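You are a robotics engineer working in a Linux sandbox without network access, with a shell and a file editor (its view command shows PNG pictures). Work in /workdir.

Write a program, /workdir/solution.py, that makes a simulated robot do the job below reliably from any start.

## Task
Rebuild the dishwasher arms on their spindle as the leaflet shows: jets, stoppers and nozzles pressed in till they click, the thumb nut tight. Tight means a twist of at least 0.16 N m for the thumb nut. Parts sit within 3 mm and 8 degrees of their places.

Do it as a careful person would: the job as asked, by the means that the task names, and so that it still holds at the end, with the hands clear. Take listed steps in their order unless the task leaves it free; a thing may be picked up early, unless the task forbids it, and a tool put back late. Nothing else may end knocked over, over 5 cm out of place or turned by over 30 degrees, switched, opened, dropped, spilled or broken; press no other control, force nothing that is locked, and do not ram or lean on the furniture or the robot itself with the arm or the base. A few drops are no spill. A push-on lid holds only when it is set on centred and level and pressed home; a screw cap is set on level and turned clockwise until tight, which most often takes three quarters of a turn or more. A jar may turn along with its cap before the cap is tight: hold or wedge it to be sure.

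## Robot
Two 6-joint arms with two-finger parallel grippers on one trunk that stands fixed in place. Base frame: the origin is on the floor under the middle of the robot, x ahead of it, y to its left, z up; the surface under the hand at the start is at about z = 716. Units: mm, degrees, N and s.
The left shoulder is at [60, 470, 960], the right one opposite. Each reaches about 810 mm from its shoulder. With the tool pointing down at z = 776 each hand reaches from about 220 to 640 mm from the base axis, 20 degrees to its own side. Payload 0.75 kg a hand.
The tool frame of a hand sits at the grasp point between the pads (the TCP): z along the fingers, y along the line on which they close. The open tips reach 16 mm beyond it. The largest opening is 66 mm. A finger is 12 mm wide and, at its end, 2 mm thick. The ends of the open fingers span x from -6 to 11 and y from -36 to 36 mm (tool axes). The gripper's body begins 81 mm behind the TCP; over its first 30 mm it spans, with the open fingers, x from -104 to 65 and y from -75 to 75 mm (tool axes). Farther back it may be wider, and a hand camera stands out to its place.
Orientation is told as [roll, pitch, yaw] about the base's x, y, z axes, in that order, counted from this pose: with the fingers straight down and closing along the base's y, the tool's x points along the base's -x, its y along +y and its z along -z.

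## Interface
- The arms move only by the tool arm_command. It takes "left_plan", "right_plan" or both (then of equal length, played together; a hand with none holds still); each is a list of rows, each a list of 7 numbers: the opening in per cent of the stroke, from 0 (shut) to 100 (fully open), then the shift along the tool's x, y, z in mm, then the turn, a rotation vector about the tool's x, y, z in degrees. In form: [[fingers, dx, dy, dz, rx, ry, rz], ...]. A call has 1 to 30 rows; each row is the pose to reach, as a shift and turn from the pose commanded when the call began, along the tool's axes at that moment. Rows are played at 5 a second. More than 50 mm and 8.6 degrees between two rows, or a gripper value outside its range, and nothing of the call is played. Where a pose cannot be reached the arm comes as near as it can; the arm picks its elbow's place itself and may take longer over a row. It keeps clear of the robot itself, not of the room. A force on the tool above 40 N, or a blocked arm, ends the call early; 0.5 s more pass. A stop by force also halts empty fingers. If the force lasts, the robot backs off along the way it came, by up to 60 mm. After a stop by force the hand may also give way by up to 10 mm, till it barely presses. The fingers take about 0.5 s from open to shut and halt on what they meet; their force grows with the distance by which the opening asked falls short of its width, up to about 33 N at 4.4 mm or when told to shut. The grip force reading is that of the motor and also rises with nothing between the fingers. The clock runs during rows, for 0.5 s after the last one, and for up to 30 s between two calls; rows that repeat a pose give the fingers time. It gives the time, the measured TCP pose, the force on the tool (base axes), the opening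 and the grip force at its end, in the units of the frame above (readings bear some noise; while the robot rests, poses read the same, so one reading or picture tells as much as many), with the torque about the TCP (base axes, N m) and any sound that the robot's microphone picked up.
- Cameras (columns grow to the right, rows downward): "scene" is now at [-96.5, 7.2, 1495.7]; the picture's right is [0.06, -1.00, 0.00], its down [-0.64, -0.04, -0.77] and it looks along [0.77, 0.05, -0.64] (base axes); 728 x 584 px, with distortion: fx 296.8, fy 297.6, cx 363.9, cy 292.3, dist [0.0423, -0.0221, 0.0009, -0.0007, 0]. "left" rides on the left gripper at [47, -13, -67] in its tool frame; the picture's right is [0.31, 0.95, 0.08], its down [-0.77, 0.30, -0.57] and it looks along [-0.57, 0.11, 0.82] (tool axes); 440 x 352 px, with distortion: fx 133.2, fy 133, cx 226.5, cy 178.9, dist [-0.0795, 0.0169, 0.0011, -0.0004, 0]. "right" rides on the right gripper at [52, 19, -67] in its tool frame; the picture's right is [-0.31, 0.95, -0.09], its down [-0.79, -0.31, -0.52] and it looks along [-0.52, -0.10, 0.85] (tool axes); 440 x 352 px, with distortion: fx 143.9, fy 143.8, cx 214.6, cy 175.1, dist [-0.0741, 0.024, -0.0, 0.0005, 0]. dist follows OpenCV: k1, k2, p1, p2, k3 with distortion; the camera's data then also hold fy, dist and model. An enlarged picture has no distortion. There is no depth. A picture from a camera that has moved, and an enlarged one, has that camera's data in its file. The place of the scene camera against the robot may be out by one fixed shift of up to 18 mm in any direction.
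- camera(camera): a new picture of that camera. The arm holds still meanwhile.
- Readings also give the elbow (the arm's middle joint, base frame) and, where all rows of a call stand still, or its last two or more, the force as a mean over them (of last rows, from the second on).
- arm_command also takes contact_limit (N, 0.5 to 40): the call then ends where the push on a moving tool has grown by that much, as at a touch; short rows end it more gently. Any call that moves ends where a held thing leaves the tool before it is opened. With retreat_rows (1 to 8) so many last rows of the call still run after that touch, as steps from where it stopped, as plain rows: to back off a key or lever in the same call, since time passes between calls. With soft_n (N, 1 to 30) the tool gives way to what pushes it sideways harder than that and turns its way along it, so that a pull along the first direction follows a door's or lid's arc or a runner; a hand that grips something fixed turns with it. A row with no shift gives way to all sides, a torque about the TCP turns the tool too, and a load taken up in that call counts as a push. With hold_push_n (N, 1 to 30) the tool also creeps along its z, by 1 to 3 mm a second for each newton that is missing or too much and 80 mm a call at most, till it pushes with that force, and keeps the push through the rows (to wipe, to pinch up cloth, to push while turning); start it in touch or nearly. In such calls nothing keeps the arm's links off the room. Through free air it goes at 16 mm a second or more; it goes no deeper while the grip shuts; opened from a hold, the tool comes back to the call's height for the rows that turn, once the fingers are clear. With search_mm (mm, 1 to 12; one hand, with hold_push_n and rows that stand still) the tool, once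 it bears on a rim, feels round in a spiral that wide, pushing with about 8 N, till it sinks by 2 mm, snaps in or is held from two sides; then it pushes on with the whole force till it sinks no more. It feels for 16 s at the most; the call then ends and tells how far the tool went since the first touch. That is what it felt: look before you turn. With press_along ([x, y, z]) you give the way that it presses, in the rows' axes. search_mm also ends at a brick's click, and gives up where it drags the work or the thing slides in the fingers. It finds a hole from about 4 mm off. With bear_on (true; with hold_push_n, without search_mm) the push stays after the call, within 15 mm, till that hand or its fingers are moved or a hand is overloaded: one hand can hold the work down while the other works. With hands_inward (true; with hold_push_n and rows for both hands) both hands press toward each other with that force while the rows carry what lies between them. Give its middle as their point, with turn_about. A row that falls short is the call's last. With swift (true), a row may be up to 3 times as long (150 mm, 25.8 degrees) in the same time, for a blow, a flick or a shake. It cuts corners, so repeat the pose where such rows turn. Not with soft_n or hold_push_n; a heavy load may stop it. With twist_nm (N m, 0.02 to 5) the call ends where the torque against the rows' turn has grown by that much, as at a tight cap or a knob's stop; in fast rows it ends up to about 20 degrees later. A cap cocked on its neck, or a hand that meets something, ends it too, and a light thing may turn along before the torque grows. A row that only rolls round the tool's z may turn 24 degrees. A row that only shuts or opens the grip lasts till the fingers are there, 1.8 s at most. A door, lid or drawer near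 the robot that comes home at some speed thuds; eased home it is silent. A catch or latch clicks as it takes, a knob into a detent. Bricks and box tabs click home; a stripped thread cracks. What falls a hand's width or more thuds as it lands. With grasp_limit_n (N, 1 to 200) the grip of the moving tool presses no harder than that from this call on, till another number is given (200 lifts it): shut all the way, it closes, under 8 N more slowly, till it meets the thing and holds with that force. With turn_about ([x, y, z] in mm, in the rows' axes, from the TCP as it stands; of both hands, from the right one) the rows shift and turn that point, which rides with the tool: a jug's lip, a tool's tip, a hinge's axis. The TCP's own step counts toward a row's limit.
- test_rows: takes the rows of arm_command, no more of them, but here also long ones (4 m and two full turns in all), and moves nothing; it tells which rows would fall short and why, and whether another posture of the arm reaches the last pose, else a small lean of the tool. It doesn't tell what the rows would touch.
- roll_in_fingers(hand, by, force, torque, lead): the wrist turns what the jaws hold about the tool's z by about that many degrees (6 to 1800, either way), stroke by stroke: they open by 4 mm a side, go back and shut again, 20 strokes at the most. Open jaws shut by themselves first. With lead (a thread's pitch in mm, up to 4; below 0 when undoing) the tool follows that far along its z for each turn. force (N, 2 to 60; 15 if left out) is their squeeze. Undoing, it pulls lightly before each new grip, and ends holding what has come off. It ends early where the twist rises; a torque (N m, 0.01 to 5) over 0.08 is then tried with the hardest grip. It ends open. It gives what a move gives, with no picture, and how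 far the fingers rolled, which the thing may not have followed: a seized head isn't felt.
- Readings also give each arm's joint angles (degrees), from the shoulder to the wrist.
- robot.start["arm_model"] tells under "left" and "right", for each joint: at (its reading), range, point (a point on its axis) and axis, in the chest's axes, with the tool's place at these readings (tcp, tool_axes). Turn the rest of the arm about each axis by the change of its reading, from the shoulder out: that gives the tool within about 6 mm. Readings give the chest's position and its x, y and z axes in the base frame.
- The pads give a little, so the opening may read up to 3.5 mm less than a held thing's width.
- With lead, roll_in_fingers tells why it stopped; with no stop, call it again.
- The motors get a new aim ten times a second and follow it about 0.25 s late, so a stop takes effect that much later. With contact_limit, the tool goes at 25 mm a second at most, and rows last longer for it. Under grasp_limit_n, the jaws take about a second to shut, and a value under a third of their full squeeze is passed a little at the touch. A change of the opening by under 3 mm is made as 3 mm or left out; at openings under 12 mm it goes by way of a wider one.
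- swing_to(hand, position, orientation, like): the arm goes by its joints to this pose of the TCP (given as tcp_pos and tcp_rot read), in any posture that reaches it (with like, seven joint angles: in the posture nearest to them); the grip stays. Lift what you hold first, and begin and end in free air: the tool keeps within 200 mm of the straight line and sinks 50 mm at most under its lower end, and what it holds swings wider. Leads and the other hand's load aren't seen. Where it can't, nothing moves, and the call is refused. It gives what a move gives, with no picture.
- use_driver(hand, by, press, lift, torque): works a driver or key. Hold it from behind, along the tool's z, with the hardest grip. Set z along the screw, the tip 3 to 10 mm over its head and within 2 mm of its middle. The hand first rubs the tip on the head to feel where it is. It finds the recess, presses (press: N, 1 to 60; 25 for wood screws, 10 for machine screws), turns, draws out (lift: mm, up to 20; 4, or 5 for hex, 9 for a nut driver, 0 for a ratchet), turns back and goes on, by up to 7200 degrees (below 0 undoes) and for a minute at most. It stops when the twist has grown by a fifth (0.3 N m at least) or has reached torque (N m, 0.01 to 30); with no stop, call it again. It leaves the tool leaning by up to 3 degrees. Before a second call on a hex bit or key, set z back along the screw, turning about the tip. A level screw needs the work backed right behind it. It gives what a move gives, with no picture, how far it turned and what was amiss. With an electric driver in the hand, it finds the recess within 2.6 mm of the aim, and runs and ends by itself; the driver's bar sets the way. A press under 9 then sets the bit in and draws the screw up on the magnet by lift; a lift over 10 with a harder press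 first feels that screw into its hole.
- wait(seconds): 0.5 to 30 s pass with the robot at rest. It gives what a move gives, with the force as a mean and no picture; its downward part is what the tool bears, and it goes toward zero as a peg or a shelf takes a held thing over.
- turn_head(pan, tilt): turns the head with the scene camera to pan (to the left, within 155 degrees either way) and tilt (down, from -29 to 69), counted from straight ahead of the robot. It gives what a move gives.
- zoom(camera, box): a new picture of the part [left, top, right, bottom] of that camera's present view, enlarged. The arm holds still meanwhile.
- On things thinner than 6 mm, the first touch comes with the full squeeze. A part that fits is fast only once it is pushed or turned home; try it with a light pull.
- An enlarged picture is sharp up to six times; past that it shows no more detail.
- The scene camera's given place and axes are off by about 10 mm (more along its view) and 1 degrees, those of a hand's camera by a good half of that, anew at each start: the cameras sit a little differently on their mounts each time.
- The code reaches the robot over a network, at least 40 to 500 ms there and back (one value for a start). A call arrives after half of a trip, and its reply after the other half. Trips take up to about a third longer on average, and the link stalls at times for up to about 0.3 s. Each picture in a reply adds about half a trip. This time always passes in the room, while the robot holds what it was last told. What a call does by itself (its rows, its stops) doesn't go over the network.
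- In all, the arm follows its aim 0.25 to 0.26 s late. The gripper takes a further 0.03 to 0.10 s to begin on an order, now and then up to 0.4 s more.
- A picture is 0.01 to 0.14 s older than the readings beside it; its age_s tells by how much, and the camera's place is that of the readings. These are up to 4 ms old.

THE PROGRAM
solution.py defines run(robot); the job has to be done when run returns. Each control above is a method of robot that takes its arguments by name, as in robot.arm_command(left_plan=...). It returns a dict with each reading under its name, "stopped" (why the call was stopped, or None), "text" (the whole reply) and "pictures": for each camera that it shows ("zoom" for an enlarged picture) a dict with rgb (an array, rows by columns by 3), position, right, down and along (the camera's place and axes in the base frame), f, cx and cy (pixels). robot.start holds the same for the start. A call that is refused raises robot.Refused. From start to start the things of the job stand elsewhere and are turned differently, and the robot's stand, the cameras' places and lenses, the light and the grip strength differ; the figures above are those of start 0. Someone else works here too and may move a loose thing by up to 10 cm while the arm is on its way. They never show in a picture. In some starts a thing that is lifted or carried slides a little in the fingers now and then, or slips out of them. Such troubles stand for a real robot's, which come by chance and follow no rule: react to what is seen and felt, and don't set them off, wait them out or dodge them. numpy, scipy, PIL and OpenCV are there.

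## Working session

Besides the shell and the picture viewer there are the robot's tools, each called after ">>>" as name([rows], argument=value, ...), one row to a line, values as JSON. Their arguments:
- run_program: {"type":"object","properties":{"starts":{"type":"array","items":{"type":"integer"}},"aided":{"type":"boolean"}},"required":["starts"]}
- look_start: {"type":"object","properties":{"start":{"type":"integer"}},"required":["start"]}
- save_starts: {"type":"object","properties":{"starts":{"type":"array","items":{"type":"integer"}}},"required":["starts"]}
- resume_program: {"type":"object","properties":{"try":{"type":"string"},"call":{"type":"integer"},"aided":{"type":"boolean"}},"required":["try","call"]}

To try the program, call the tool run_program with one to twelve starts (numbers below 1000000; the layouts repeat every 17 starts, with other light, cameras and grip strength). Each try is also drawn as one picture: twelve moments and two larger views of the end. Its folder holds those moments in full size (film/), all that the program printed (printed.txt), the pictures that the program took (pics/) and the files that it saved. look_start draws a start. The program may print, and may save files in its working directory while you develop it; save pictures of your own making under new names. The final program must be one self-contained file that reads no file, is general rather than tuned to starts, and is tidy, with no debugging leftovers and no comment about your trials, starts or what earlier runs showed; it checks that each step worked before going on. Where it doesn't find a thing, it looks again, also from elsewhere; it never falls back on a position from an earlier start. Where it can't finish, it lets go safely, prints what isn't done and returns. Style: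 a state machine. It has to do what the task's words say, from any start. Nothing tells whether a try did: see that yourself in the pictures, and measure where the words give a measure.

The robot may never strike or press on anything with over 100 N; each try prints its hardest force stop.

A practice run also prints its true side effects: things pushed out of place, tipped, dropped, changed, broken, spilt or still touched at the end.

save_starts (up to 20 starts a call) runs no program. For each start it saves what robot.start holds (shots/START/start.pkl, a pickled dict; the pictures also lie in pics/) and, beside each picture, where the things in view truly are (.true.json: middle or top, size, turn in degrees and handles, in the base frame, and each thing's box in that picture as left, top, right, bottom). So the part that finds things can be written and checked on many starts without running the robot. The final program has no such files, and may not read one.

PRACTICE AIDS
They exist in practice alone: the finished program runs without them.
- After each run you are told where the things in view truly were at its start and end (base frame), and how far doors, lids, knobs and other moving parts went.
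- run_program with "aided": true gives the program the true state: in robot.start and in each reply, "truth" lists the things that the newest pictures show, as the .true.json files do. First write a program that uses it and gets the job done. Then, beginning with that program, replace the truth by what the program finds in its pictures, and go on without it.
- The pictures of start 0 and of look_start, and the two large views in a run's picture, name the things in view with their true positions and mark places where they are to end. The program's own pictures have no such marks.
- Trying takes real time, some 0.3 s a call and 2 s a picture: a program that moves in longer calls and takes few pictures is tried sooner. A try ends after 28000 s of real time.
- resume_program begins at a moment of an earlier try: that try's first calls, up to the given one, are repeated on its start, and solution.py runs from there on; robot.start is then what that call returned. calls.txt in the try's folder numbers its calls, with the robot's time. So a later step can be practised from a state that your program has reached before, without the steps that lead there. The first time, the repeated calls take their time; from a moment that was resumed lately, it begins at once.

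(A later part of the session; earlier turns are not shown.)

```bash
cd /workdir && cat src/h_hand* src/j_moves*
```

```text
# ---------------------------------------------------------------- arms and hands

JOINT_AXES = np.array([UP, LEFT, LEFT, AHEAD, LEFT, AHEAD])
TOOL_AXES = turn(LEFT * np.pi / 2)
LINK_WEIGHTS = np.array([0, 8, 7, 0, 1, 7.5])                   # N
USUAL_POSTURE = np.array([0, -25, 50, 0, 65, 0]) * DEG
USUAL_TORQUES = np.array([0, 8, 3, 0, 0, 0])                    # N m
JOINT_DOUBTS = np.array([[2, 2.5, 2.5, 3.5, 3, 3],              # degrees
                         [0, .2, .3, .7, .7, 0],                # degrees per N m
                         [1.5, 1.5, 1.5, 1.5, 1.5, 1.5]])       # degrees per radian
HAND_PLAY = spread(.7, .7, .3, .3)
STROKE = 66
PINCH = np.array([2.5, 0, 11])                                  # where the fingers hold a thing
EYE = np.array([50, 0, -67])                                    # about where the hand's camera is
LEAST_BEND, EASY_BEND = 22 * DEG, 48 * DEG                      # of the elbow
FOLDING = np.array([[0, -.5, -.05, 0, .55, 0],                  # the turns that bend the elbow: the shoulder's part first,
                    [0, -.5, 1, 0, -.5, 0]])                    # then the whole
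SAG = np.array([2, 0, 3.5])                                     # how far inward and under its aim a sinking arm rests
GIVE = np.array([.2, .2, .16, .5, .5, 0]) * DEG / 1000          # of each joint, per N mm
MOST_TRIM = np.array([10, 10, 18, 2, 2, 2]) * MM_AND_DEGREES
PARKED = np.array([260, 0, 70])                                 # from the shoulder


class Chain:
    """An ideal arm. Its angles are waist, shoulder, elbow, forearm roll, wrist bend and spin; at zero it points ahead."""

    def __init__(self, model, chest):
        joints = np.array([model['point'][1], model['point'][3], model['point'][5], model['tcp']]) + chest
        self.shoulder = joints[0]
        self.upper, self.fore, self.hand = np.linalg.norm(np.diff(joints, axis=0), axis=1)

    def forward(self, angles):
        """The tool's pose, the places of the joints and of the tool, and the joints' axes."""
        places, axes, rotation = [self.shoulder], [], np.eye(3)
        for angle, axis, link in zip(angles, JOINT_AXES, (0, self.upper, self.fore, 0, 0, self.hand)):
            rotation = rotation @ turn(axis * angle)
            axes.append(rotation @ axis)
            places.append(places[-1] + rotation[:, 0] * link)
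        return frame(places[-1], rotation @ TOOL_AXES), np.array(places), np.array(axes)

    def pose(self, angles):
        return self.forward(angles)[0]

    def to_wrist(self, pose):
        return pose[:3, 3] - pose[:3, 2] * self.hand - self.shoulder

    def angles(self, pose, least_bend=0.0):
        wrist = self.to_wrist(pose)
        cosine = (wrist @ wrist - self.upper ** 2 - self.fore ** 2) / (2 * self.upper * self.fore)
        elbow = np.arccos(np.clip(cosine, -1, np.cos(least_bend)))
        shoulder = -np.arcsin(unit(wrist)[2]) - np.arctan2(self.fore * np.sin(elbow), self.upper + self.fore * np.cos(elbow))
        rest = (turn(UP * heading(wrist)) @ turn(LEFT * (shoulder + elbow))).T @ pose[:3, :3] @ TOOL_AXES.T
        down = np.copysign(1, -rest[2, 0])
        return np.array([heading(wrist), shoulder, elbow, np.arctan2(down * rest[1, 0], -down * rest[2, 0]),
                         down * np.arccos(np.clip(rest[0, 0], -1, 1)), np.arctan2(down * rest[0, 1], down * rest[0, 2])])

    def error_terms(self, angles):
        """What each joint's error grows with: nothing, the weight that it bears, and its angle."""
        _, places, axes = self.forward(angles)
        middles = (places[:-1] + places[1:]) / 2
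        torques = [-LINK_WEIGHTS[j:] @ np.cross(axes[j], middles[j:] - places[j])[:, 2] / 1000 for j in range(6)]
        return np.array([np.ones(6), torques - USUAL_TORQUES, angles - USUAL_POSTURE])


class Hand(Link):
    """A gripper. Its pose is the true one on the bench: that of the readings, put right by what its camera has seen."""

    def __init__(self, bench, name):
        belief, start = bench.belief, bench.robot.start
        super().__init__(belief, Link(belief, bench.base, frame(), spread(2, 2, .3, .1)), frame(), HAND_PLAY)
        self.bench, self.robot, self.name = bench, bench.robot, name
        self.chain = Chain(start['arm_model'][name], start['chest position'])
        self.side, self.home = np.sign(self.chain.shoulder[1]), self.chain.angles(frame(self.chain.shoulder + PARKED, FINGERS_DOWN))
        self.errors = belief.add(JOINT_DOUBTS.ravel())
        self.fingers = {side: Thing(belief, kind, self) for side, kind in FINGERS.items()}
        bench.hands.append(self)
        bench.fingers += self.fingers.values()
        self.angles, self.opening, self.heard = USUAL_POSTURE, STROKE, ''
        self.read(start)
        self.aim, self.goal, self.trim = self.reading, self.angles, np.zeros(6)
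        self.held = self.anchor = None
        self.lens = start['pictures'][name]
        self.camera = Link(belief, self, inverse(self.reading) @ camera_pose(self.lens), spread(4, 5, .6, .6))

    def read(self, reply):
        axes = Rotation.from_euler('xyz', reply[self.name + '_tcp_rot'], degrees=True).as_matrix() @ FINGERS_DOWN
        self.note_pose(frame(reply[self.name + '_tcp_pos'], axes))
        self.width, self.joints = reply[self.name + '_gripper_width'], reply[self.name + '_joint angles']
        self.force = np.array(reply[self.name + '_wrist_force'])
        self.twist = reply[self.name + '_ft_torque'] @ -axes[:, 2]
        self.heard += reply.get('heard') or ''
        for side, finger in self.fingers.items():
            finger.local, finger.found = frame(LEFT * side * self.width / 2), True
        return reply

    def note_pose(self, reading):
        angles = self.chain.angles(reading)
        keep = np.exp(-length(angles - self.angles) / (30 * DEG))
        self.belief.loosen(self.span, HAND_PLAY * np.sqrt(1 - keep ** 2), keep)
        self.reading, self.angles, self.terms = reading, angles, self.chain.error_terms(angles)

    def joint_errors(self, terms):
        return (self.belief.mean[self.errors].reshape(terms.shape) * terms).sum(0) * DEG

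    def offset(self):
        return nudged(self.chain.forward(self.angles + self.joint_errors(self.terms))[0], self.step())

    def motion(self):
        motion, base = super().motion(), self.parent.pose()
        _, places, axes = self.chain.forward(self.angles + self.joint_errors(self.terms))
        joints = twists(apply(base, places[:-1]), axes @ base[:3, :3].T)
        motion[:, self.errors] = np.hstack([joints * term for term in self.terms])
        return motion

    def angles_for(self, target):
        """The angles that would be read with the tool truly at the target."""
        angles = true = self.chain.angles(nudged(inverse(self.parent.pose()) @ target, -self.step()), LEAST_BEND)
        for _ in range(2):
            angles = true - self.joint_errors(self.chain.error_terms(angles))
        return angles

    def load(self):
        return self.held.kind.weight if self.held else 0

    def drag(self, angles):
        """How far the joints of a rising arm trail their aims: the more, the more weight the shoulder bears."""
        torque = (self.chain.error_terms(angles)[1] + USUAL_TORQUES)[1] + .55 * self.load()
        return np.array([0, .6 + .28 * torque, .65 + 1.5 * max(1 - angles[2] / EASY_BEND, 0), 0, -.4, 0]) * DEG

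    def line(self, first, last):
        """Postures from one to another along a straight line, with the tool turning as the joints would turn it."""
        start, end = (self.chain.pose(angles)[:3, 3] for angles in (first, last))
        count = int(max(length(end - start) / 38, length(last - first) / (20 * DEG))) + 1
        return [self.chain.angles(frame(start + share * (end - start), self.chain.pose(first + share * (last - first))[:3, :3]))
                for share in np.arange(1, count + 1) / count]

    def play(self, poses, **options):
        for first in range(0, len(poses), 20):
            part = poses[first:first + 20]
            rows = [np.r_[100 * self.opening / STROKE, step[:3, 3], turn_vector(step[:3, :3]) / DEG].tolist()
                    for step in inverse(self.aim) @ part]
            reply = self.read(self.robot.arm_command(**{self.name + '_plan': rows}, **options))
            self.aim = part[-1]
            self.heed(reply)
        return reply

    def heed(self, reply):
        if reply['stopped']:
            for hand in self.bench.hands:
                hand.read(reply)
                hand.aim, hand.goal = hand.reading, hand.angles
            raise (Halted if 'force' in reply['stopped'] else Trouble)(f'the {self.name} arm {reply["stopped"]}')

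    def follow(self, postures, stride, **options):
        poses = []
        for first, last in zip([self.chain.angles(self.aim), *postures], postures):
            step = gap(self.chain.pose(last), self.chain.pose(first))
            count = int(max(length(step[:3]) / stride, length(step[3:]) / (7 * DEG))) + 1
            poses += map(self.chain.pose, np.linspace(first, last, count + 1)[1:])
        return self.play(poses, **options)

    def move(self, target, stride=10, lifting=0.0, push=0.0, **options):
        """Goes straight to a pose, allowing for this share of a rising arm's drag and for a downward push of so many N."""
        first, self.goal = self.goal, self.angles_for(target)
        _, places, axes = self.chain.forward(self.goal)
        load = GIVE * np.cross(axes, places[-1] - places[:-1])[:, 2] * push
        return self.follow(self.line(first, self.goal) - lifting * self.drag(self.goal) - load, stride, **options)

    def glide(self, target):
        """A short move that keeps to its height, whichever way the shoulder turns."""
        self.move(target, lifting=1 if self.angles_for(target)[1] < self.angles[1] else .15)

    def cross(self, over_here, over_there, target):
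        """Goes up, across and down. Near full reach, shoulder and elbow move in turn, lest their friction stop the arm."""
        def bent(angles, bend, part=1):
            return angles + max(bend - angles[2], 0) * FOLDING[part]

        def rising(*postures):
            return [angles - self.drag(angles) for angles in postures]

        down = self.angles_for(target)
        up = bent(self.angles_for(over_here), min(self.angles[2] - 2 * DEG, EASY_BEND))
        across = bent(self.angles_for(over_there), min(down[2] - 2 * DEG, EASY_BEND))
        if up[2] < EASY_BEND - DEG:
            self.follow(rising(self.angles, bent(up, EASY_BEND, 0)), 12)
            postures = [self.angles, self.angles, bent(up, EASY_BEND), bent(up, EASY_BEND)]
        else:
            postures = rising(*self.line(self.goal, up))
        postures += rising(*self.line(bent(up, EASY_BEND), bent(across, EASY_BEND)))
        if across[2] < EASY_BEND - DEG:
            self.follow(postures + rising(bent(across, EASY_BEND, 0)), 30)
            postures = [self.angles, self.angles, across]
        self.goal = down
        self.follow(postures + self.line(across, down), 40)

    def flip(self, over_here, over_there, target):
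        """Goes up, across and down, where the wrist is bent upward at one end of the way."""
        self.move(over_here, 25, lifting=1)
        across = self.angles_for(over_there)
        self.swing(across - self.drag(across))
        self.move(target, 25)

    def reset_trim(self):
        self.trim = np.r_[turn(UP * self.angles[0]) @ SAG + UP * self.load(), 0, 0, 0]

    def lower(self, target, point, gain, by_wrist=True, push=0.0, **options):
        """One stage of a descent. Gives how far a point of the tool is left off its mark, and allows for that from now on.

        Small sideways misses are best made up for by the wrist, which has the least friction.
        """
        self.move(nudged(target, self.trim), push=push, **options)
        miss = apply(self.pose(), point) - apply(target, point)
        shift = -np.dot(gain, miss)
        swivel = by_wrist * np.cross(target[:3, 2], shift * (1, 1, 0)) / self.chain.hand
        self.trim = np.clip(self.trim + np.r_[shift, swivel], -MOST_TRIM, MOST_TRIM)
        return miss

    def open_to(self, opening, **options):
        self.opening = min(opening, STROKE)
        return self.play([self.aim] * 2, **options)

    def shut(self, hard=True):
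        """Closes gently till the fingers meet something, then squeezes."""
        self.open_to(0, grasp_limit_n=6)
        if hard:
            self.open_to(0, grasp_limit_n=200)

    def swing(self, angles):
        """Goes to a posture by the joints; after that the aim is known exactly."""
        pose = self.chain.pose(angles)
        rotation = Rotation.from_matrix(pose[:3, :3] @ FINGERS_DOWN).as_euler('xyz', degrees=True)
        joints = self.joints + np.insert((angles - self.angles) / DEG * np.where(JOINT_AXES[:, 1], 1, -self.side), 2, 0)
        reply = self.read(self.robot.swing_to(hand=self.name, position=pose[:3, 3].tolist(), orientation=rotation.tolist(),
                                              like=joints.tolist()))
        self.aim, self.goal = pose, angles
        self.heed(reply)

    def view(self, field=.9):
        """An enlarged picture about the fingertips; field is the tangent of half its width."""
        size = np.array(self.lens['rgb'].shape[1::-1])
        seen = apply(inverse(self.camera.offset()), PINCH + UP * 15)
        half = size / 2 * min(2 * field * self.lens['f'] / size[0], .9)
        middle = np.clip(seen[:2] / seen[2] * self.lens['f'] + (self.lens['cx'], self.lens['cy']), half + 1, size - half - 1)
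        picture = self.robot.zoom(camera=self.name, box=np.r_[middle - half, middle + half].tolist())['pictures']['zoom']
        self.note_pose(camera_pose(picture) @ inverse(self.camera.local))
        return View(picture, self.camera, self.bench.things + self.bench.fingers)

    def look(self, field=.9):
        return self.view(field).absorb(list(self.fingers.values()) + self.bench.known())

    def shoulder(self):
        return apply(self.parent.pose(), self.chain.shoulder)

    def spare_reach(self, pose):
        return self.chain.upper + self.chain.fore - length(self.chain.to_wrist(inverse(self.parent.pose()) @ pose))

    def outward(self, point):
        return heading(point - self.shoulder())


def pinching(point, bearing, lean=0.0):
    """The tool's pose when it pinches at a point, with the fingers leaning toward a bearing and closing across it."""
    return frame(point, turn(UP * bearing) @ turn(-LEFT * lean) @ FINGERS_DOWN) @ frame(-PINCH)


# ---------------------------------------------------------------- handling things

HEADROOM = 20
HOVER, *STAGES = 58, 42, 28, 17, 9, 3
PULL, MOST_PULLS = 17, 60    # N; of five seconds each
LEVEL = np.diag([1, 1, 0])


def travel(hand, target, tries=4):
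    """Goes to a pose, over all that stands in the way."""
    relief, points, start = Relief(hand.bench, hand.held), gripper_skin(hand.width), hand.pose()
    if hand.held:
        points = np.vstack([points, apply(hand.held.offset(), thing_skin(hand.held.kind))])
    path = [nudged(start, gap(target, start) * share) for share in np.linspace(0, 1, 30)]
    height = HEADROOM + max(pose[2, 3] + relief.sunk(apply(pose, points), 14).max() for pose in path)
    over_here, over_there = (shifted(pose, UP * max(height - pose[2, 3], 5)) for pose in (start, target))
    try:
        if min(hand.angles[4], hand.angles_for(target)[4]) < 0:
            hand.flip(shifted(over_here, UP * 40), shifted(over_there, UP * 40), target)
        else:
            hand.cross(over_here, over_there, target)
    except Halted:
        if not tries:
            raise
        travel(hand, target, tries - 1)


def park(hand):
    if not hand.anchor and length(hand.angles - hand.home) > 15 * DEG:
        travel(hand, hand.parent.pose() @ hand.chain.pose(hand.home))


def rise(hand, height):
    hand.move(shifted(hand.pose(), UP * height), min(height / 2, 15), lifting=1)


def sight(hand, *things):
    """Looks with the hand's camera. Gives those of the things that show neither where they are believed to be nor close by."""
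    view, belief, lost = hand.view(), hand.belief, set()
    scores = view.absorb(list(hand.fingers.values()) + hand.bench.known())
    for thing in things:
        if scores.get(thing, 1) < MATCH:
            before = belief.cov.copy()
            thing.unsettle(10)
            if view.absorb(hand.bench.riders(thing)).get(thing, 0) < MATCH:
                belief.cov = before
                lost.add(thing)
                log('RES lost', thing.kind.name, round(scores[thing], 2))
    return lost


def insist(lost):
    for thing in lost:
        raise Trouble(f'the {thing.kind.name} is not where it should be')


def above(hand, pose, height, aside=0.0):
    """A pose from which the hand can sink to this one without any joint turning back against its friction."""
    wrist = hand.chain.to_wrist(inverse(hand.parent.pose()) @ pose)
    arc = -(wrist[2] + height / 2) / length(wrist[:2]) * height
    outward = np.clip(aside, arc, arc + height / 2 * np.tan(hand.angles_for(pose)[2] / 2))
    return shifted(pose, turn(UP * heading(wrist)) @ (outward, .8 * aside * hand.side, height))


def slanting(hand, pose, height):
    return above(hand, pose, height, .1 * height ** 1.26)


def approach(hand, target, point, *watched):
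    """Brings a point of the tool to just over its place at the pose that target() gives, and watches things on the way."""
    travel(hand, slanting(hand, target(), HOVER))
    hand.reset_trim()
    lost = set(watched)
    for height in STAGES:
        first = height == STAGES[0]
        hand.lower(slanting(hand, target(), height), point, .8 if first else np.diag([.5, .5, .35]), not first)
        for thing in watched:
            thing.unsettle(2 if first else .1)
        lost &= sight(hand, *watched)
        if not first:
            insist(lost)
        log('   stage', height, (apply(hand.pose(), point) - apply(slanting(hand, target(), height), point)).round(1))


def centre(hand, goal, rim):
    """Sinks the held thing past a rim, so high over its goal, in small steps: each only when it is well over its place."""
    thing = hand.held
    height = (thing.pose() - goal())[2, 3]
    for _ in range(30):
        hand.lower(shifted(goal(), UP * height) @ inverse(thing.offset()), thing.offset()[:3, 3], .6 * LEVEL)
        sight(hand)
        off = (thing.pose() - goal())[:3, 3] - UP * rim
        log('   centre', round(height - rim, 1), off.round(1))
        if off[2] < -1 or height < rim - 6:
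            return
        if length(off[:2]) < .3 + .2 * abs(height - rim):
            height -= max(off[2] / 3, 1.3)


def sink(hand, goal, push):
    """Lowers the held thing toward a pose till it comes to rest and is pushed so hard. Gives the height that is left."""
    target, point, free = goal @ inverse(hand.held.offset()), hand.held.offset()[:3, 3], 3
    top = height = left = (hand.held.pose() - goal)[2, 3]
    while left > -3 and left - height < 30:
        stride = np.clip(min(top - left, left) / 2, 3, 10)
        height -= stride
        before, left = left, height + hand.lower(shifted(target, UP * height), point, .3 * LEVEL)[2]
        log('   sink', round(height), (apply(hand.pose(), point) - apply(target, point)).round(1), round(hand.force[2] - free, 1))
        if before - left > .7 * stride:
            free = max(hand.force[2], 1)
        elif hand.force[2] - free > push and left - height > push:
            break
    return left


def surround(hand, thing, hold, opening, top):
    """Goes down with open fingers till the tool has the pose hold on a thing; top is the height at which they get to it."""
    hand.opening = opening
    entry = top - apply(thing.pose() @ hold, PINCH)[2]
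    approach(hand, lambda: above(hand, thing.pose() @ hold, entry), PINCH, thing)
    for height in np.linspace(entry + STAGES[-1], 0, int(entry / 6) + 2)[1:]:
        miss = hand.lower(above(hand, thing.pose() @ hold, height), PINCH, .5)
        log('   final', miss.round(1))
    if length(miss) > 5:
        raise Trouble(f'the fingers did not get round the {thing.kind.name}')


def grasp(hand, thing, hold):
    surround(hand, thing, hold, thing.kind.width + SPARE_OPENING, apply(thing.pose(), thing.kind.corners)[:, 2].max())
    hand.shut()
    if abs(hand.width - thing.kind.width) > 6:
        raise Trouble(f'the fingers missed the {thing.kind.name}')


def pick(hand, thing, hold):
    grasp(hand, thing, hold)
    thing.unsettle(1.5)
    sight(hand, thing)
    thing.hang_on(hand)
    thing.unsettle()
    hand.held = thing
    log('   held', thing.offset()[:3, 3], thing.offset()[:3, 2])


def clearance(plug, rack, seat):
    """How far a plug is out of its seat in a rack."""
    return apply(inverse(rack.pose() @ seat), plug.pose()[:3, 3])[2]


def comes_free(hand, rack, seat):
    """Lifts the held plug from its seat. Tells whether the rack has stayed on the bench."""
    rise(hand, STEM + 6)
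    places = [(rack, None, flat(*rack.pose()[:2, 3], 0, yaw_of(rack.pose())), spread(4, 0, 0, 3)),
              (rack, None, hand.held.pose() @ inverse(seat), spread(3, 3, 3, 3))]
    if not hand.bench.choose(places, [hand.view(1.2)], MATCH):
        raise Trouble('the rack is not where it was')
    log('   clearance', apply(inverse(rack.pose() @ seat), hand.held.pose()[:3, 3]), rack.pose()[2])
    return clearance(hand.held, rack, seat) > STEM - 2


def creeps_free(hand, rack, seat):
    """Pulls steadily at the held plug, no harder than the steadied rack stays down for. Tells whether it came out."""
    plug, start, pull = hand.held, hand.pose(), PULL / 2
    for _ in range(MOST_PULLS):
        if (rack.pose() @ seat)[2, 3] < seat[2, 3] + 2:
            hand.move(shifted(start, UP * clearance(plug, rack, seat)), lifting=1, push=-pull)
            pull = min(pull + 3, PULL)
        hand.read(hand.robot.wait(seconds=5))
        plug.unsettle()
        rack.loosen(spread(1.5, 1, 1, 2))
        sight(hand, plug, rack)
        log('   pull', round(clearance(plug, rack, seat), 1), round((rack.pose() @ seat)[2, 3] - seat[2, 3], 1), round(hand.pose()[2, 3] - start[2, 3], 1), hand.force.round(), _state(hand))
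        if clearance(plug, rack, seat) > STEM + 1:
            log('RES drawn after', _)
            return True
    return False


def bring(hand, goal, entry, *watched):
    """Carries the held thing to just over the place where it first meets its seat, so high over the goal."""
    thing = hand.held
    approach(hand, lambda: shifted(goal(), UP * entry) @ inverse(thing.offset()), thing.offset()[:3, 3], thing, *watched)
    log('   held', thing.offset()[:3, 3], thing.offset()[:3, 2])


def slide(hand, way, hold, height):
    """Takes a rack along a way, so high over the bench top; hold is the tool's pose on the rack."""
    for first, last in zip(way, way[1:]):
        step = gap(last, first)
        for share in np.linspace(0, 1, int(length(step[:3]) / 35 + length(step[3:]) / (25 * DEG)) + 2)[1:]:
            hand.glide(shifted(nudged(first, step * share), UP * height) @ hold)
            log('   slide', (gap(hand.pose() @ inverse(hold), nudged(first, step * share)) / MM_AND_DEGREES).round(1))


def let_go(hand, opening):
    """Takes the load off the arm, then opens the fingers."""
    hand.move(hand.pose(), lifting=.35)
    hand.open_to(opening)
    hand.held = hand.anchor = None


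def release(hand, parent, local, deviations):
    """Leaves the held thing on a parent, and makes sure that it shows there."""
    thing = hand.held
    let_go(hand, thing.kind.width + SPARE_OPENING)
    thing.put(parent, local, deviations)
    rise(hand, 30)
    insist(sight(hand, thing))
```

```bash
cd /workdir && cat src/k_job*
```

```text
# ---------------------------------------------------------------- the job

SHAFT_TOP, STUD_TOP = 105, 113
RELAY_COST = 4
ALIGNED = .7 * DEG
TIGHT = .3          # N m
MOST_TROUBLES = 8   # with one part

Seat = namedtuple('Seat', 'kind holder place')
State = Enum('State', 'PREPARE CHOOSE FETCH SHIFT_RACK STEADY_RACK LEAVE_RACK PASS_ON THREAD PRESS SCREW RETURN_RACK ALIGN RECOVER FINISH DONE')


class Job:
    """The state machine. Each state is a method that gives the next state; any trouble leads to RECOVER."""

    def __init__(self, robot):
        self.robot = robot
        self.bench = bench = Bench(robot)
        self.hands = self.puller, self.helper = Hand(bench, 'right'), Hand(bench, 'left')
        self.seats = [Seat(WASHER, bench.spindle, (0, 0, 35)),
                      Seat(WASH_ARM, bench.spindle, (0, 0, 41)),
                      *[Seat(JET, bench.wash_arm, (x, 0, 10)) for x in JET_HOLES],
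                      *[Seat(STOPPER, bench.wash_arm, (x, 0, 10)) for x in STOPPER_HOLES],
                      Seat(BUSH, bench.spindle, (0, 0, 67)),
                      Seat(RINSE_ARM, bench.spindle, (0, 0, 83)),
                      *[Seat(NOZZLE, bench.rinse_arm, (x, 0, 6)) for x in NOZZLE_HOLES],
                      Seat(NUT, bench.spindle, (0, 0, 103))]
        self.fitted = {}        # seat: thing
        self.tight = set()      # (rack, kind of plug) that don't part by themselves
        self.homes = {}         # rack that was shifted: its first pose, and the web between its stoppers' holes
        self.troubles = 0
        self.seat = self.thing = self.plan = None
        self.state = State.PREPARE

    def run(self):
        while self.state is not State.DONE:
            try:
                self.state = getattr(self, self.state.name.lower())()
            except (Trouble, self.robot.Refused):
                self.troubles += 1
                self.state = State.RECOVER if self.troubles < 4 else State.DONE

    def other(self, hand):
        return self.hands[hand is self.hands[0]]

    def prepare(self):
        for hand in self.hands:
            hand.swing(hand.home)
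        self.bench.aim_head()
        self.bench.survey()
        self.nut = self.bench.thumb_nut()
        for hand in self.hands:
            spot = min((rack.pose()[:3, 3] for rack in self.bench.all_of(RACK)), key=lambda spot: length(spot - hand.shoulder()))
            for height, lean, swing, hand.opening in ((110, 0, 0, 60), (70, 20, 35, 35), (60, 0, -35, 45)):
                hand.move(pinching(spot + UP * height, hand.outward(spot) + swing * DEG, lean * DEG))
                view = hand.view()
                view.absorb(list(hand.fingers.values()))
                view.absorb(self.bench.known())
            park(hand)
        return State.CHOOSE

    def choose(self):
        """Picks the next seat in the leaflet's order, a part for it and a way to get it there."""
        seats = [seat for seat in self.seats if seat not in self.fitted]
        kind = seats[0].kind if seats else None
        if kind in (NUT, None):
            if self.homes:
                return State.RETURN_RACK
            if self.skewed():
                return State.ALIGN
        if not seats:
            return State.FINISH
        self.seat = min((seat for seat in seats if seat.kind is kind), key=lambda seat: apply(seat.holder.pose(), seat.place)[1])
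        loose = [thing for thing in self.bench.all_of(kind) if thing not in self.fitted.values()]
        stuck = [thing for thing in loose if (thing.parent, kind) in self.tight]
        self.thing = self.nut if kind is NUT else min(stuck or loose, key=lambda thing: thing.pose()[1, 3], default=None)
        if not self.thing:
            raise Trouble(f'no {kind.name} is in sight')
        if bool(stuck) != bool(self.helper.anchor):
            return State.STEADY_RACK if stuck else State.LEAVE_RACK
        self.plan_carry([hand for hand in self.hands if not hand.anchor], self.thing.pose(), list(grips(kind, self.thing.pose())))
        return State.FETCH

    def plan_carry(self, hands, start, choices):
        """Plans to take the part to its seat or, where that is awkward, to a spot from which it is easy."""
        kind, relief = self.thing.kind, Relief(self.bench, self.thing)
        goals, spot = spun(kind, self.seat.holder.pose() @ frame(self.seat.place)), relief.free_spot(self.hands)
        fitting = axial_grips if kind is NUT else grips
        self.plan = best_plan(hands, kind, start, axial_grips(kind, start) if kind is NUT else choices, goals, relief)
        log('PLAN', kind.name, self.seat.place, round(self.plan.cost, 1), self.plan.hand and (self.plan.hand.name, round(lean_of(start @ self.plan.hold) / DEG)))
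        if self.plan.cost > RELAY_COST and kind not in ARMS:
            first = best_plan(hands, kind, start, choices, spun(kind, spot), relief)
            second = best_plan(self.hands, kind, spot, fitting(kind, spot), goals, relief)
            if first.cost + second.cost + RELAY_COST < self.plan.cost:
                self.plan, self.seat = first, None
                log('RELAY', round(first.cost, 1), round(second.cost, 1), first.hand.name, round(lean_of(start @ first.hold) / DEG), spot[:2, 3])
        if not self.plan.hand:
            raise Trouble(f'there is no way to grip the {kind.name}')

    def delivery(self):
        if not self.seat:
            return State.PASS_ON
        return State.SCREW if self.seat.kind is NUT else State.THREAD if self.seat.holder is self.bench.spindle else State.PRESS

    def fetch(self):
        """Picks the part up. A plug that brings its rack along is set down again."""
        hand, thing, rack, seat = self.plan.hand, self.thing, self.thing.parent, self.thing.local
        park(self.other(hand))
        pick(hand, thing, self.plan.hold)
        if rack:
            if not (creeps_free if self.helper.anchor else comes_free)(hand, rack, seat):
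                self.tight.add((rack, thing.kind))
                self.set_rack_down(hand, rack, seat)
                return State.CHOOSE
            rack.level(spread(1, 0, 0, 1))
        rise(hand, 25)
        return self.delivery()

    def set_rack_down(self, hand, rack, seat):
        plug = hand.held
        pose = plug.pose() @ inverse(seat)
        rack.put(None, flat(*pose[:2, 3], 0, yaw_of(pose)), spread(4, 0, 0, 4))
        hand.reset_trim()
        sink(hand, rack.pose() @ seat, 4)
        release(hand, rack, seat, spread(.5, 1, 1))

    def plugs_in(self, rack, kind):
        return [thing for thing in self.bench.all_of(kind) if thing.parent is rack]

    def steady_rack(self):
        """Has one hand keep a rack down by a stopper, so that the other can draw the tight plugs."""
        rack, helper = self.thing.parent, self.helper
        relief = Relief(self.bench, rack)
        if station_cost(self.puller, helper, rack, rack.pose(), self.plugs_in(rack, self.thing.kind), relief) == np.inf:
            return State.SHIFT_RACK
        _, anchor, hold = steadying(helper, rack, rack.pose(), relief)
        park(self.puller)
        grasp(helper, anchor, hold)
        helper.anchor = anchor
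        helper.move(helper.pose(), push=20)
        rack.unsettle(2)
        sight(helper, rack)
        return State.CHOOSE

    def shift_rack(self):
        """Takes a rack by a tight plug to where both hands get at it."""
        plug, rack, seat = self.thing, self.thing.parent, self.thing.local
        relief, around = Relief(self.bench, rack), Relief(self.bench, plug)
        choices = [(weakness, [grip]) for weakness, alike in grips(plug.kind, plug.pose()) for grip in alike]
        plans = (best_plan(self.hands, plug.kind, plug.pose(), choices, [station @ seat], around)
                 for station in stations(self.puller, self.helper, rack, self.plugs_in(rack, plug.kind), relief))
        plan = next((plan for plan in plans if plan.hand), None)
        if not plan:
            raise Trouble('there is no room to work on the rack')
        web = np.mean([stopper.local[:3, 3] for stopper in self.plugs_in(rack, STOPPER)], 0) * AHEAD
        self.homes.setdefault(rack, (rack.pose(), web))
        park(self.other(plan.hand))
        pick(plan.hand, plug, plan.hold)
        way = best_way(rack.pose(), plan.goal @ inverse(seat), relief)
        rise(plan.hand, 4)
        slide(plan.hand, way, seat @ inverse(plug.offset()), 5)
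        self.set_rack_down(plan.hand, rack, seat)
        return State.CHOOSE

    def leave_rack(self):
        park(self.puller)
        let_go(self.helper, STOPPER.width + SPARE_OPENING)
        rise(self.helper, 25)
        park(self.helper)
        return State.CHOOSE

    def pass_on(self):
        """Stands the part on a free spot."""
        hand, thing = self.plan.hand, self.thing
        bring(hand, lambda: self.plan.goal, 0)
        sink(hand, self.plan.goal, 2)
        release(hand, None, flat(*thing.pose()[:2, 3]), spread(2))
        return State.CHOOSE

    def seated(self):
        """The part's pose on its holder when it is in its seat."""
        return flat(*self.seat.place, yaw_of(inverse(self.seat.holder.pose()) @ self.plan.goal))

    def tick_off(self):
        self.fitted[self.seat], self.troubles = self.thing, 0
        return State.CHOOSE

    def thread(self):
        """Lowers the part over the spindle."""
        hand, spindle, local = self.plan.hand, self.seat.holder, self.seated()
        bring(hand, lambda: spindle.pose() @ local, STUD_TOP - 3 - local[2, 3])
        centre(hand, lambda: spindle.pose() @ local, SHAFT_TOP - local[2, 3])
        if sink(hand, spindle.pose() @ local, 8) > 3:
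            raise Trouble(f'the {self.thing.kind.name} is stuck on the spindle')
        release(hand, spindle, local, spread(.5, .5, .3, 3))
        return self.tick_off()

    def press(self):
        """Sets the plug into its hole and pushes till it clicks."""
        hand, plug, arm, local = self.plan.hand, self.thing, self.seat.holder, self.seated()
        bring(hand, lambda: arm.pose() @ local, STEM, arm)
        centre(hand, lambda: arm.pose() @ local, STEM)
        target, point, across = arm.pose() @ local @ inverse(plug.offset()), plug.offset()[:3, 3], arm.pose()[:3, 1]
        hand.heard = ''
        for push in (4, 5, *range(8, 37, 4)):
            target = shifted(target, UP * (apply(hand.pose(), point) - apply(target, point)))
            miss = hand.lower(target, point, np.outer(across, across) / 2, push=push)
            arm.loosen(spread(.1, .1, 1.5, 1.5))
            plug.unsettle()
            sight(hand)
            out = clearance(plug, arm, local)
            log('   push', push, miss.round(1), hand.force, apply(inverse(arm.pose() @ local), plug.pose()[:3, 3]).round(1), (arm.pose()[2, :2] / DEG).round(1), (plug.pose()[2, :2] / DEG).round(1))
            if hand.heard or push > 4 and out > STEM - 2:
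                break
        arm.level(spread(.3, .2, .3, 2))
        log('RES pressed', push, miss.round(1), round(out, 1), hand.heard)
        if not hand.heard:
            raise Trouble(f'the {plug.kind.name} does not click')
        release(hand, arm, local, spread(.3, .5, .5))
        return self.tick_off()

    def screw(self):
        """Sets the nut on its stud and turns it tight."""
        hand, nut, spindle, local = self.plan.hand, self.thing, self.seat.holder, self.seated()
        bring(hand, lambda: spindle.pose() @ local, STUD_TOP - local[2, 3])
        centre(hand, lambda: spindle.pose() @ local, STUD_TOP - local[2, 3])
        for stroke in range(14):
            hold, twists = inverse(nut.offset()), []
            pose = flat(*spindle.pose()[:2, 3], nut.pose()[2, 3], yaw_of(nut.pose()))
            while hand.angles[5] < 125 * DEG and hand.twist < .5:
                pose = flat(*pose[:2, 3], nut.pose()[2, 3], yaw_of(pose) - 28 * DEG)
                miss = hand.lower(pose @ hold, nut.offset()[:3, 3], .3 * LEVEL, push=4)
                twists.append(int(100 * hand.twist))
                log('   twist', round(hand.twist, 2), miss.round(1), round(nut.pose()[2, 3], 1), (hand.chain.angles(hand.aim) - hand.angles) / DEG)
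            nut.unsettle(2)
            sight(hand, nut)
            log('RES stroke', twists, (inverse(spindle.pose()) @ nut.pose())[:3, 2:].T.ravel(), hand.heard)
            if hand.twist >= .5:
                break
            nut.hang_on(spindle)
            let_go(hand, NUT.width + SPARE_OPENING)
            bearing = heading(-hand.pose()[:3, 0]) + hand.angles[5] + 140 * DEG
            for height in (9, 4, 0):
                hand.lower(above(hand, axial_grip(NUT, nut.pose(), bearing), height), PINCH, .5, lifting=height > 5)
                nut.unsettle(5)
                sight(hand, nut)
            hand.open_to(0, grasp_limit_n=15)
            sight(hand, nut)
            nut.hang_on(hand)
            hand.held = nut
            log('RES regrip', nut.offset()[:3, 3])
        release(hand, spindle, frame(UP * nut.pose()[2, 3]), spread(.5, 1, .5))
        return self.tick_off()

    def return_rack(self):
        """Slides an emptied rack back to where it stood, with the fingers in the stoppers' holes."""
        rack, (home, web) = next(iter(self.homes.items()))
        relief = Relief(self.bench, rack)
        choices = [(0, [rack.pose() @ pinching(web + UP * pinch_height(RACK.grip[0], 0), bearing)]) for bearing in (0, np.pi)]
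        plan = best_plan(self.hands, RACK, rack.pose(), choices, [home], relief)
        if not plan.hand:
            raise Trouble('the rack is out of reach')
        hand = plan.hand
        park(self.other(hand))
        pick(hand, rack, plan.hold)
        slide(hand, best_way(rack.pose(), home, relief), inverse(rack.offset()), 0)
        release(hand, None, flat(*rack.pose()[:2, 3], 0, yaw_of(rack.pose())), spread(3, 0, 0, 3))
        miss = gap(rack.pose(), home)
        log('RES rack back', (miss / MM_AND_DEGREES).round(1))
        if length(miss[:3]) < 20 and length(miss[3:]) < 12 * DEG:
            del self.homes[rack]
        return State.CHOOSE

    def skewed(self):
        """The spray arms that don't lie along the spindle's plate."""
        arms = [self.bench.wash_arm, self.bench.rinse_arm]
        for hand in self.hands:
            park(hand)
        for arm in arms:
            arm.unsettle(5)
        self.bench.view_of(apply(arms[0].pose(), WASH_ARM.corners) * (1, 1, 1.3)).absorb(self.bench.riders(self.bench.spindle))
        log('RES skew', [round(wrapped(yaw_of(arm.offset()), np.pi) / DEG, 1) for arm in arms])
        return [arm for arm in arms if abs(wrapped(yaw_of(arm.offset()), np.pi)) > ALIGNED]

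    def align(self):
        """Shuts the fingers round the place where an arm's end belongs, which brings it there."""
        arm = self.skewed()[0]
        bar, skew = arm.kind.solids[0], wrapped(yaw_of(arm.offset()), np.pi)
        end, most = bar.high[0] - 7, (STROKE / 2 - bar.high[1] - 5) / bar.high[0]
        holds = [flat(0, 0, 0, -np.clip(skew, -most, most)) @ pinching((side * end, 0, bar.high[2] - 5), bearing)
                 for side in (-1, 1) for bearing in (0, np.pi)]
        relief = Relief(self.bench, self.bench.spindle)
        hand, hold = min(itertools.product(self.hands, holds),
                         key=lambda way: strain(way[0], arm.pose() @ way[1], gripper_skin(STROKE), relief))
        surround(hand, arm, hold, STROKE, arm.pose()[2, 3] + bar.high[2])
        hand.shut(hard=False)
        hand.open_to(STROKE)
        arm.put(arm.parent, arm.offset() @ flat(0, 0, 0, -np.clip(skew, -most, most)), spread(.3, .2, .3, 2))
        rise(hand, 40)
        sight(hand, arm)
        return State.CHOOSE

    def recover(self):
        hand = self.plan and self.plan.hand
        if hand and hand.held and abs(hand.width - hand.held.kind.width) < 6:
            rise(hand, 80 if self.seat and self.seat.holder is self.bench.spindle else 25)
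            if self.seat and self.seat.holder.kind in ARMS:
                self.seat.holder.level(spread(.3, .2, .3, 2))
            return self.delivery()
        for hand in self.hands:
            hand.held = hand.anchor = None
            hand.open_to(max(hand.opening, hand.width + SPARE_OPENING))
            park(hand)
        self.bench.survey()
        return State.CHOOSE

    def finish(self):
        return State.DONE


def run(robot):
    Job(robot).run()
```

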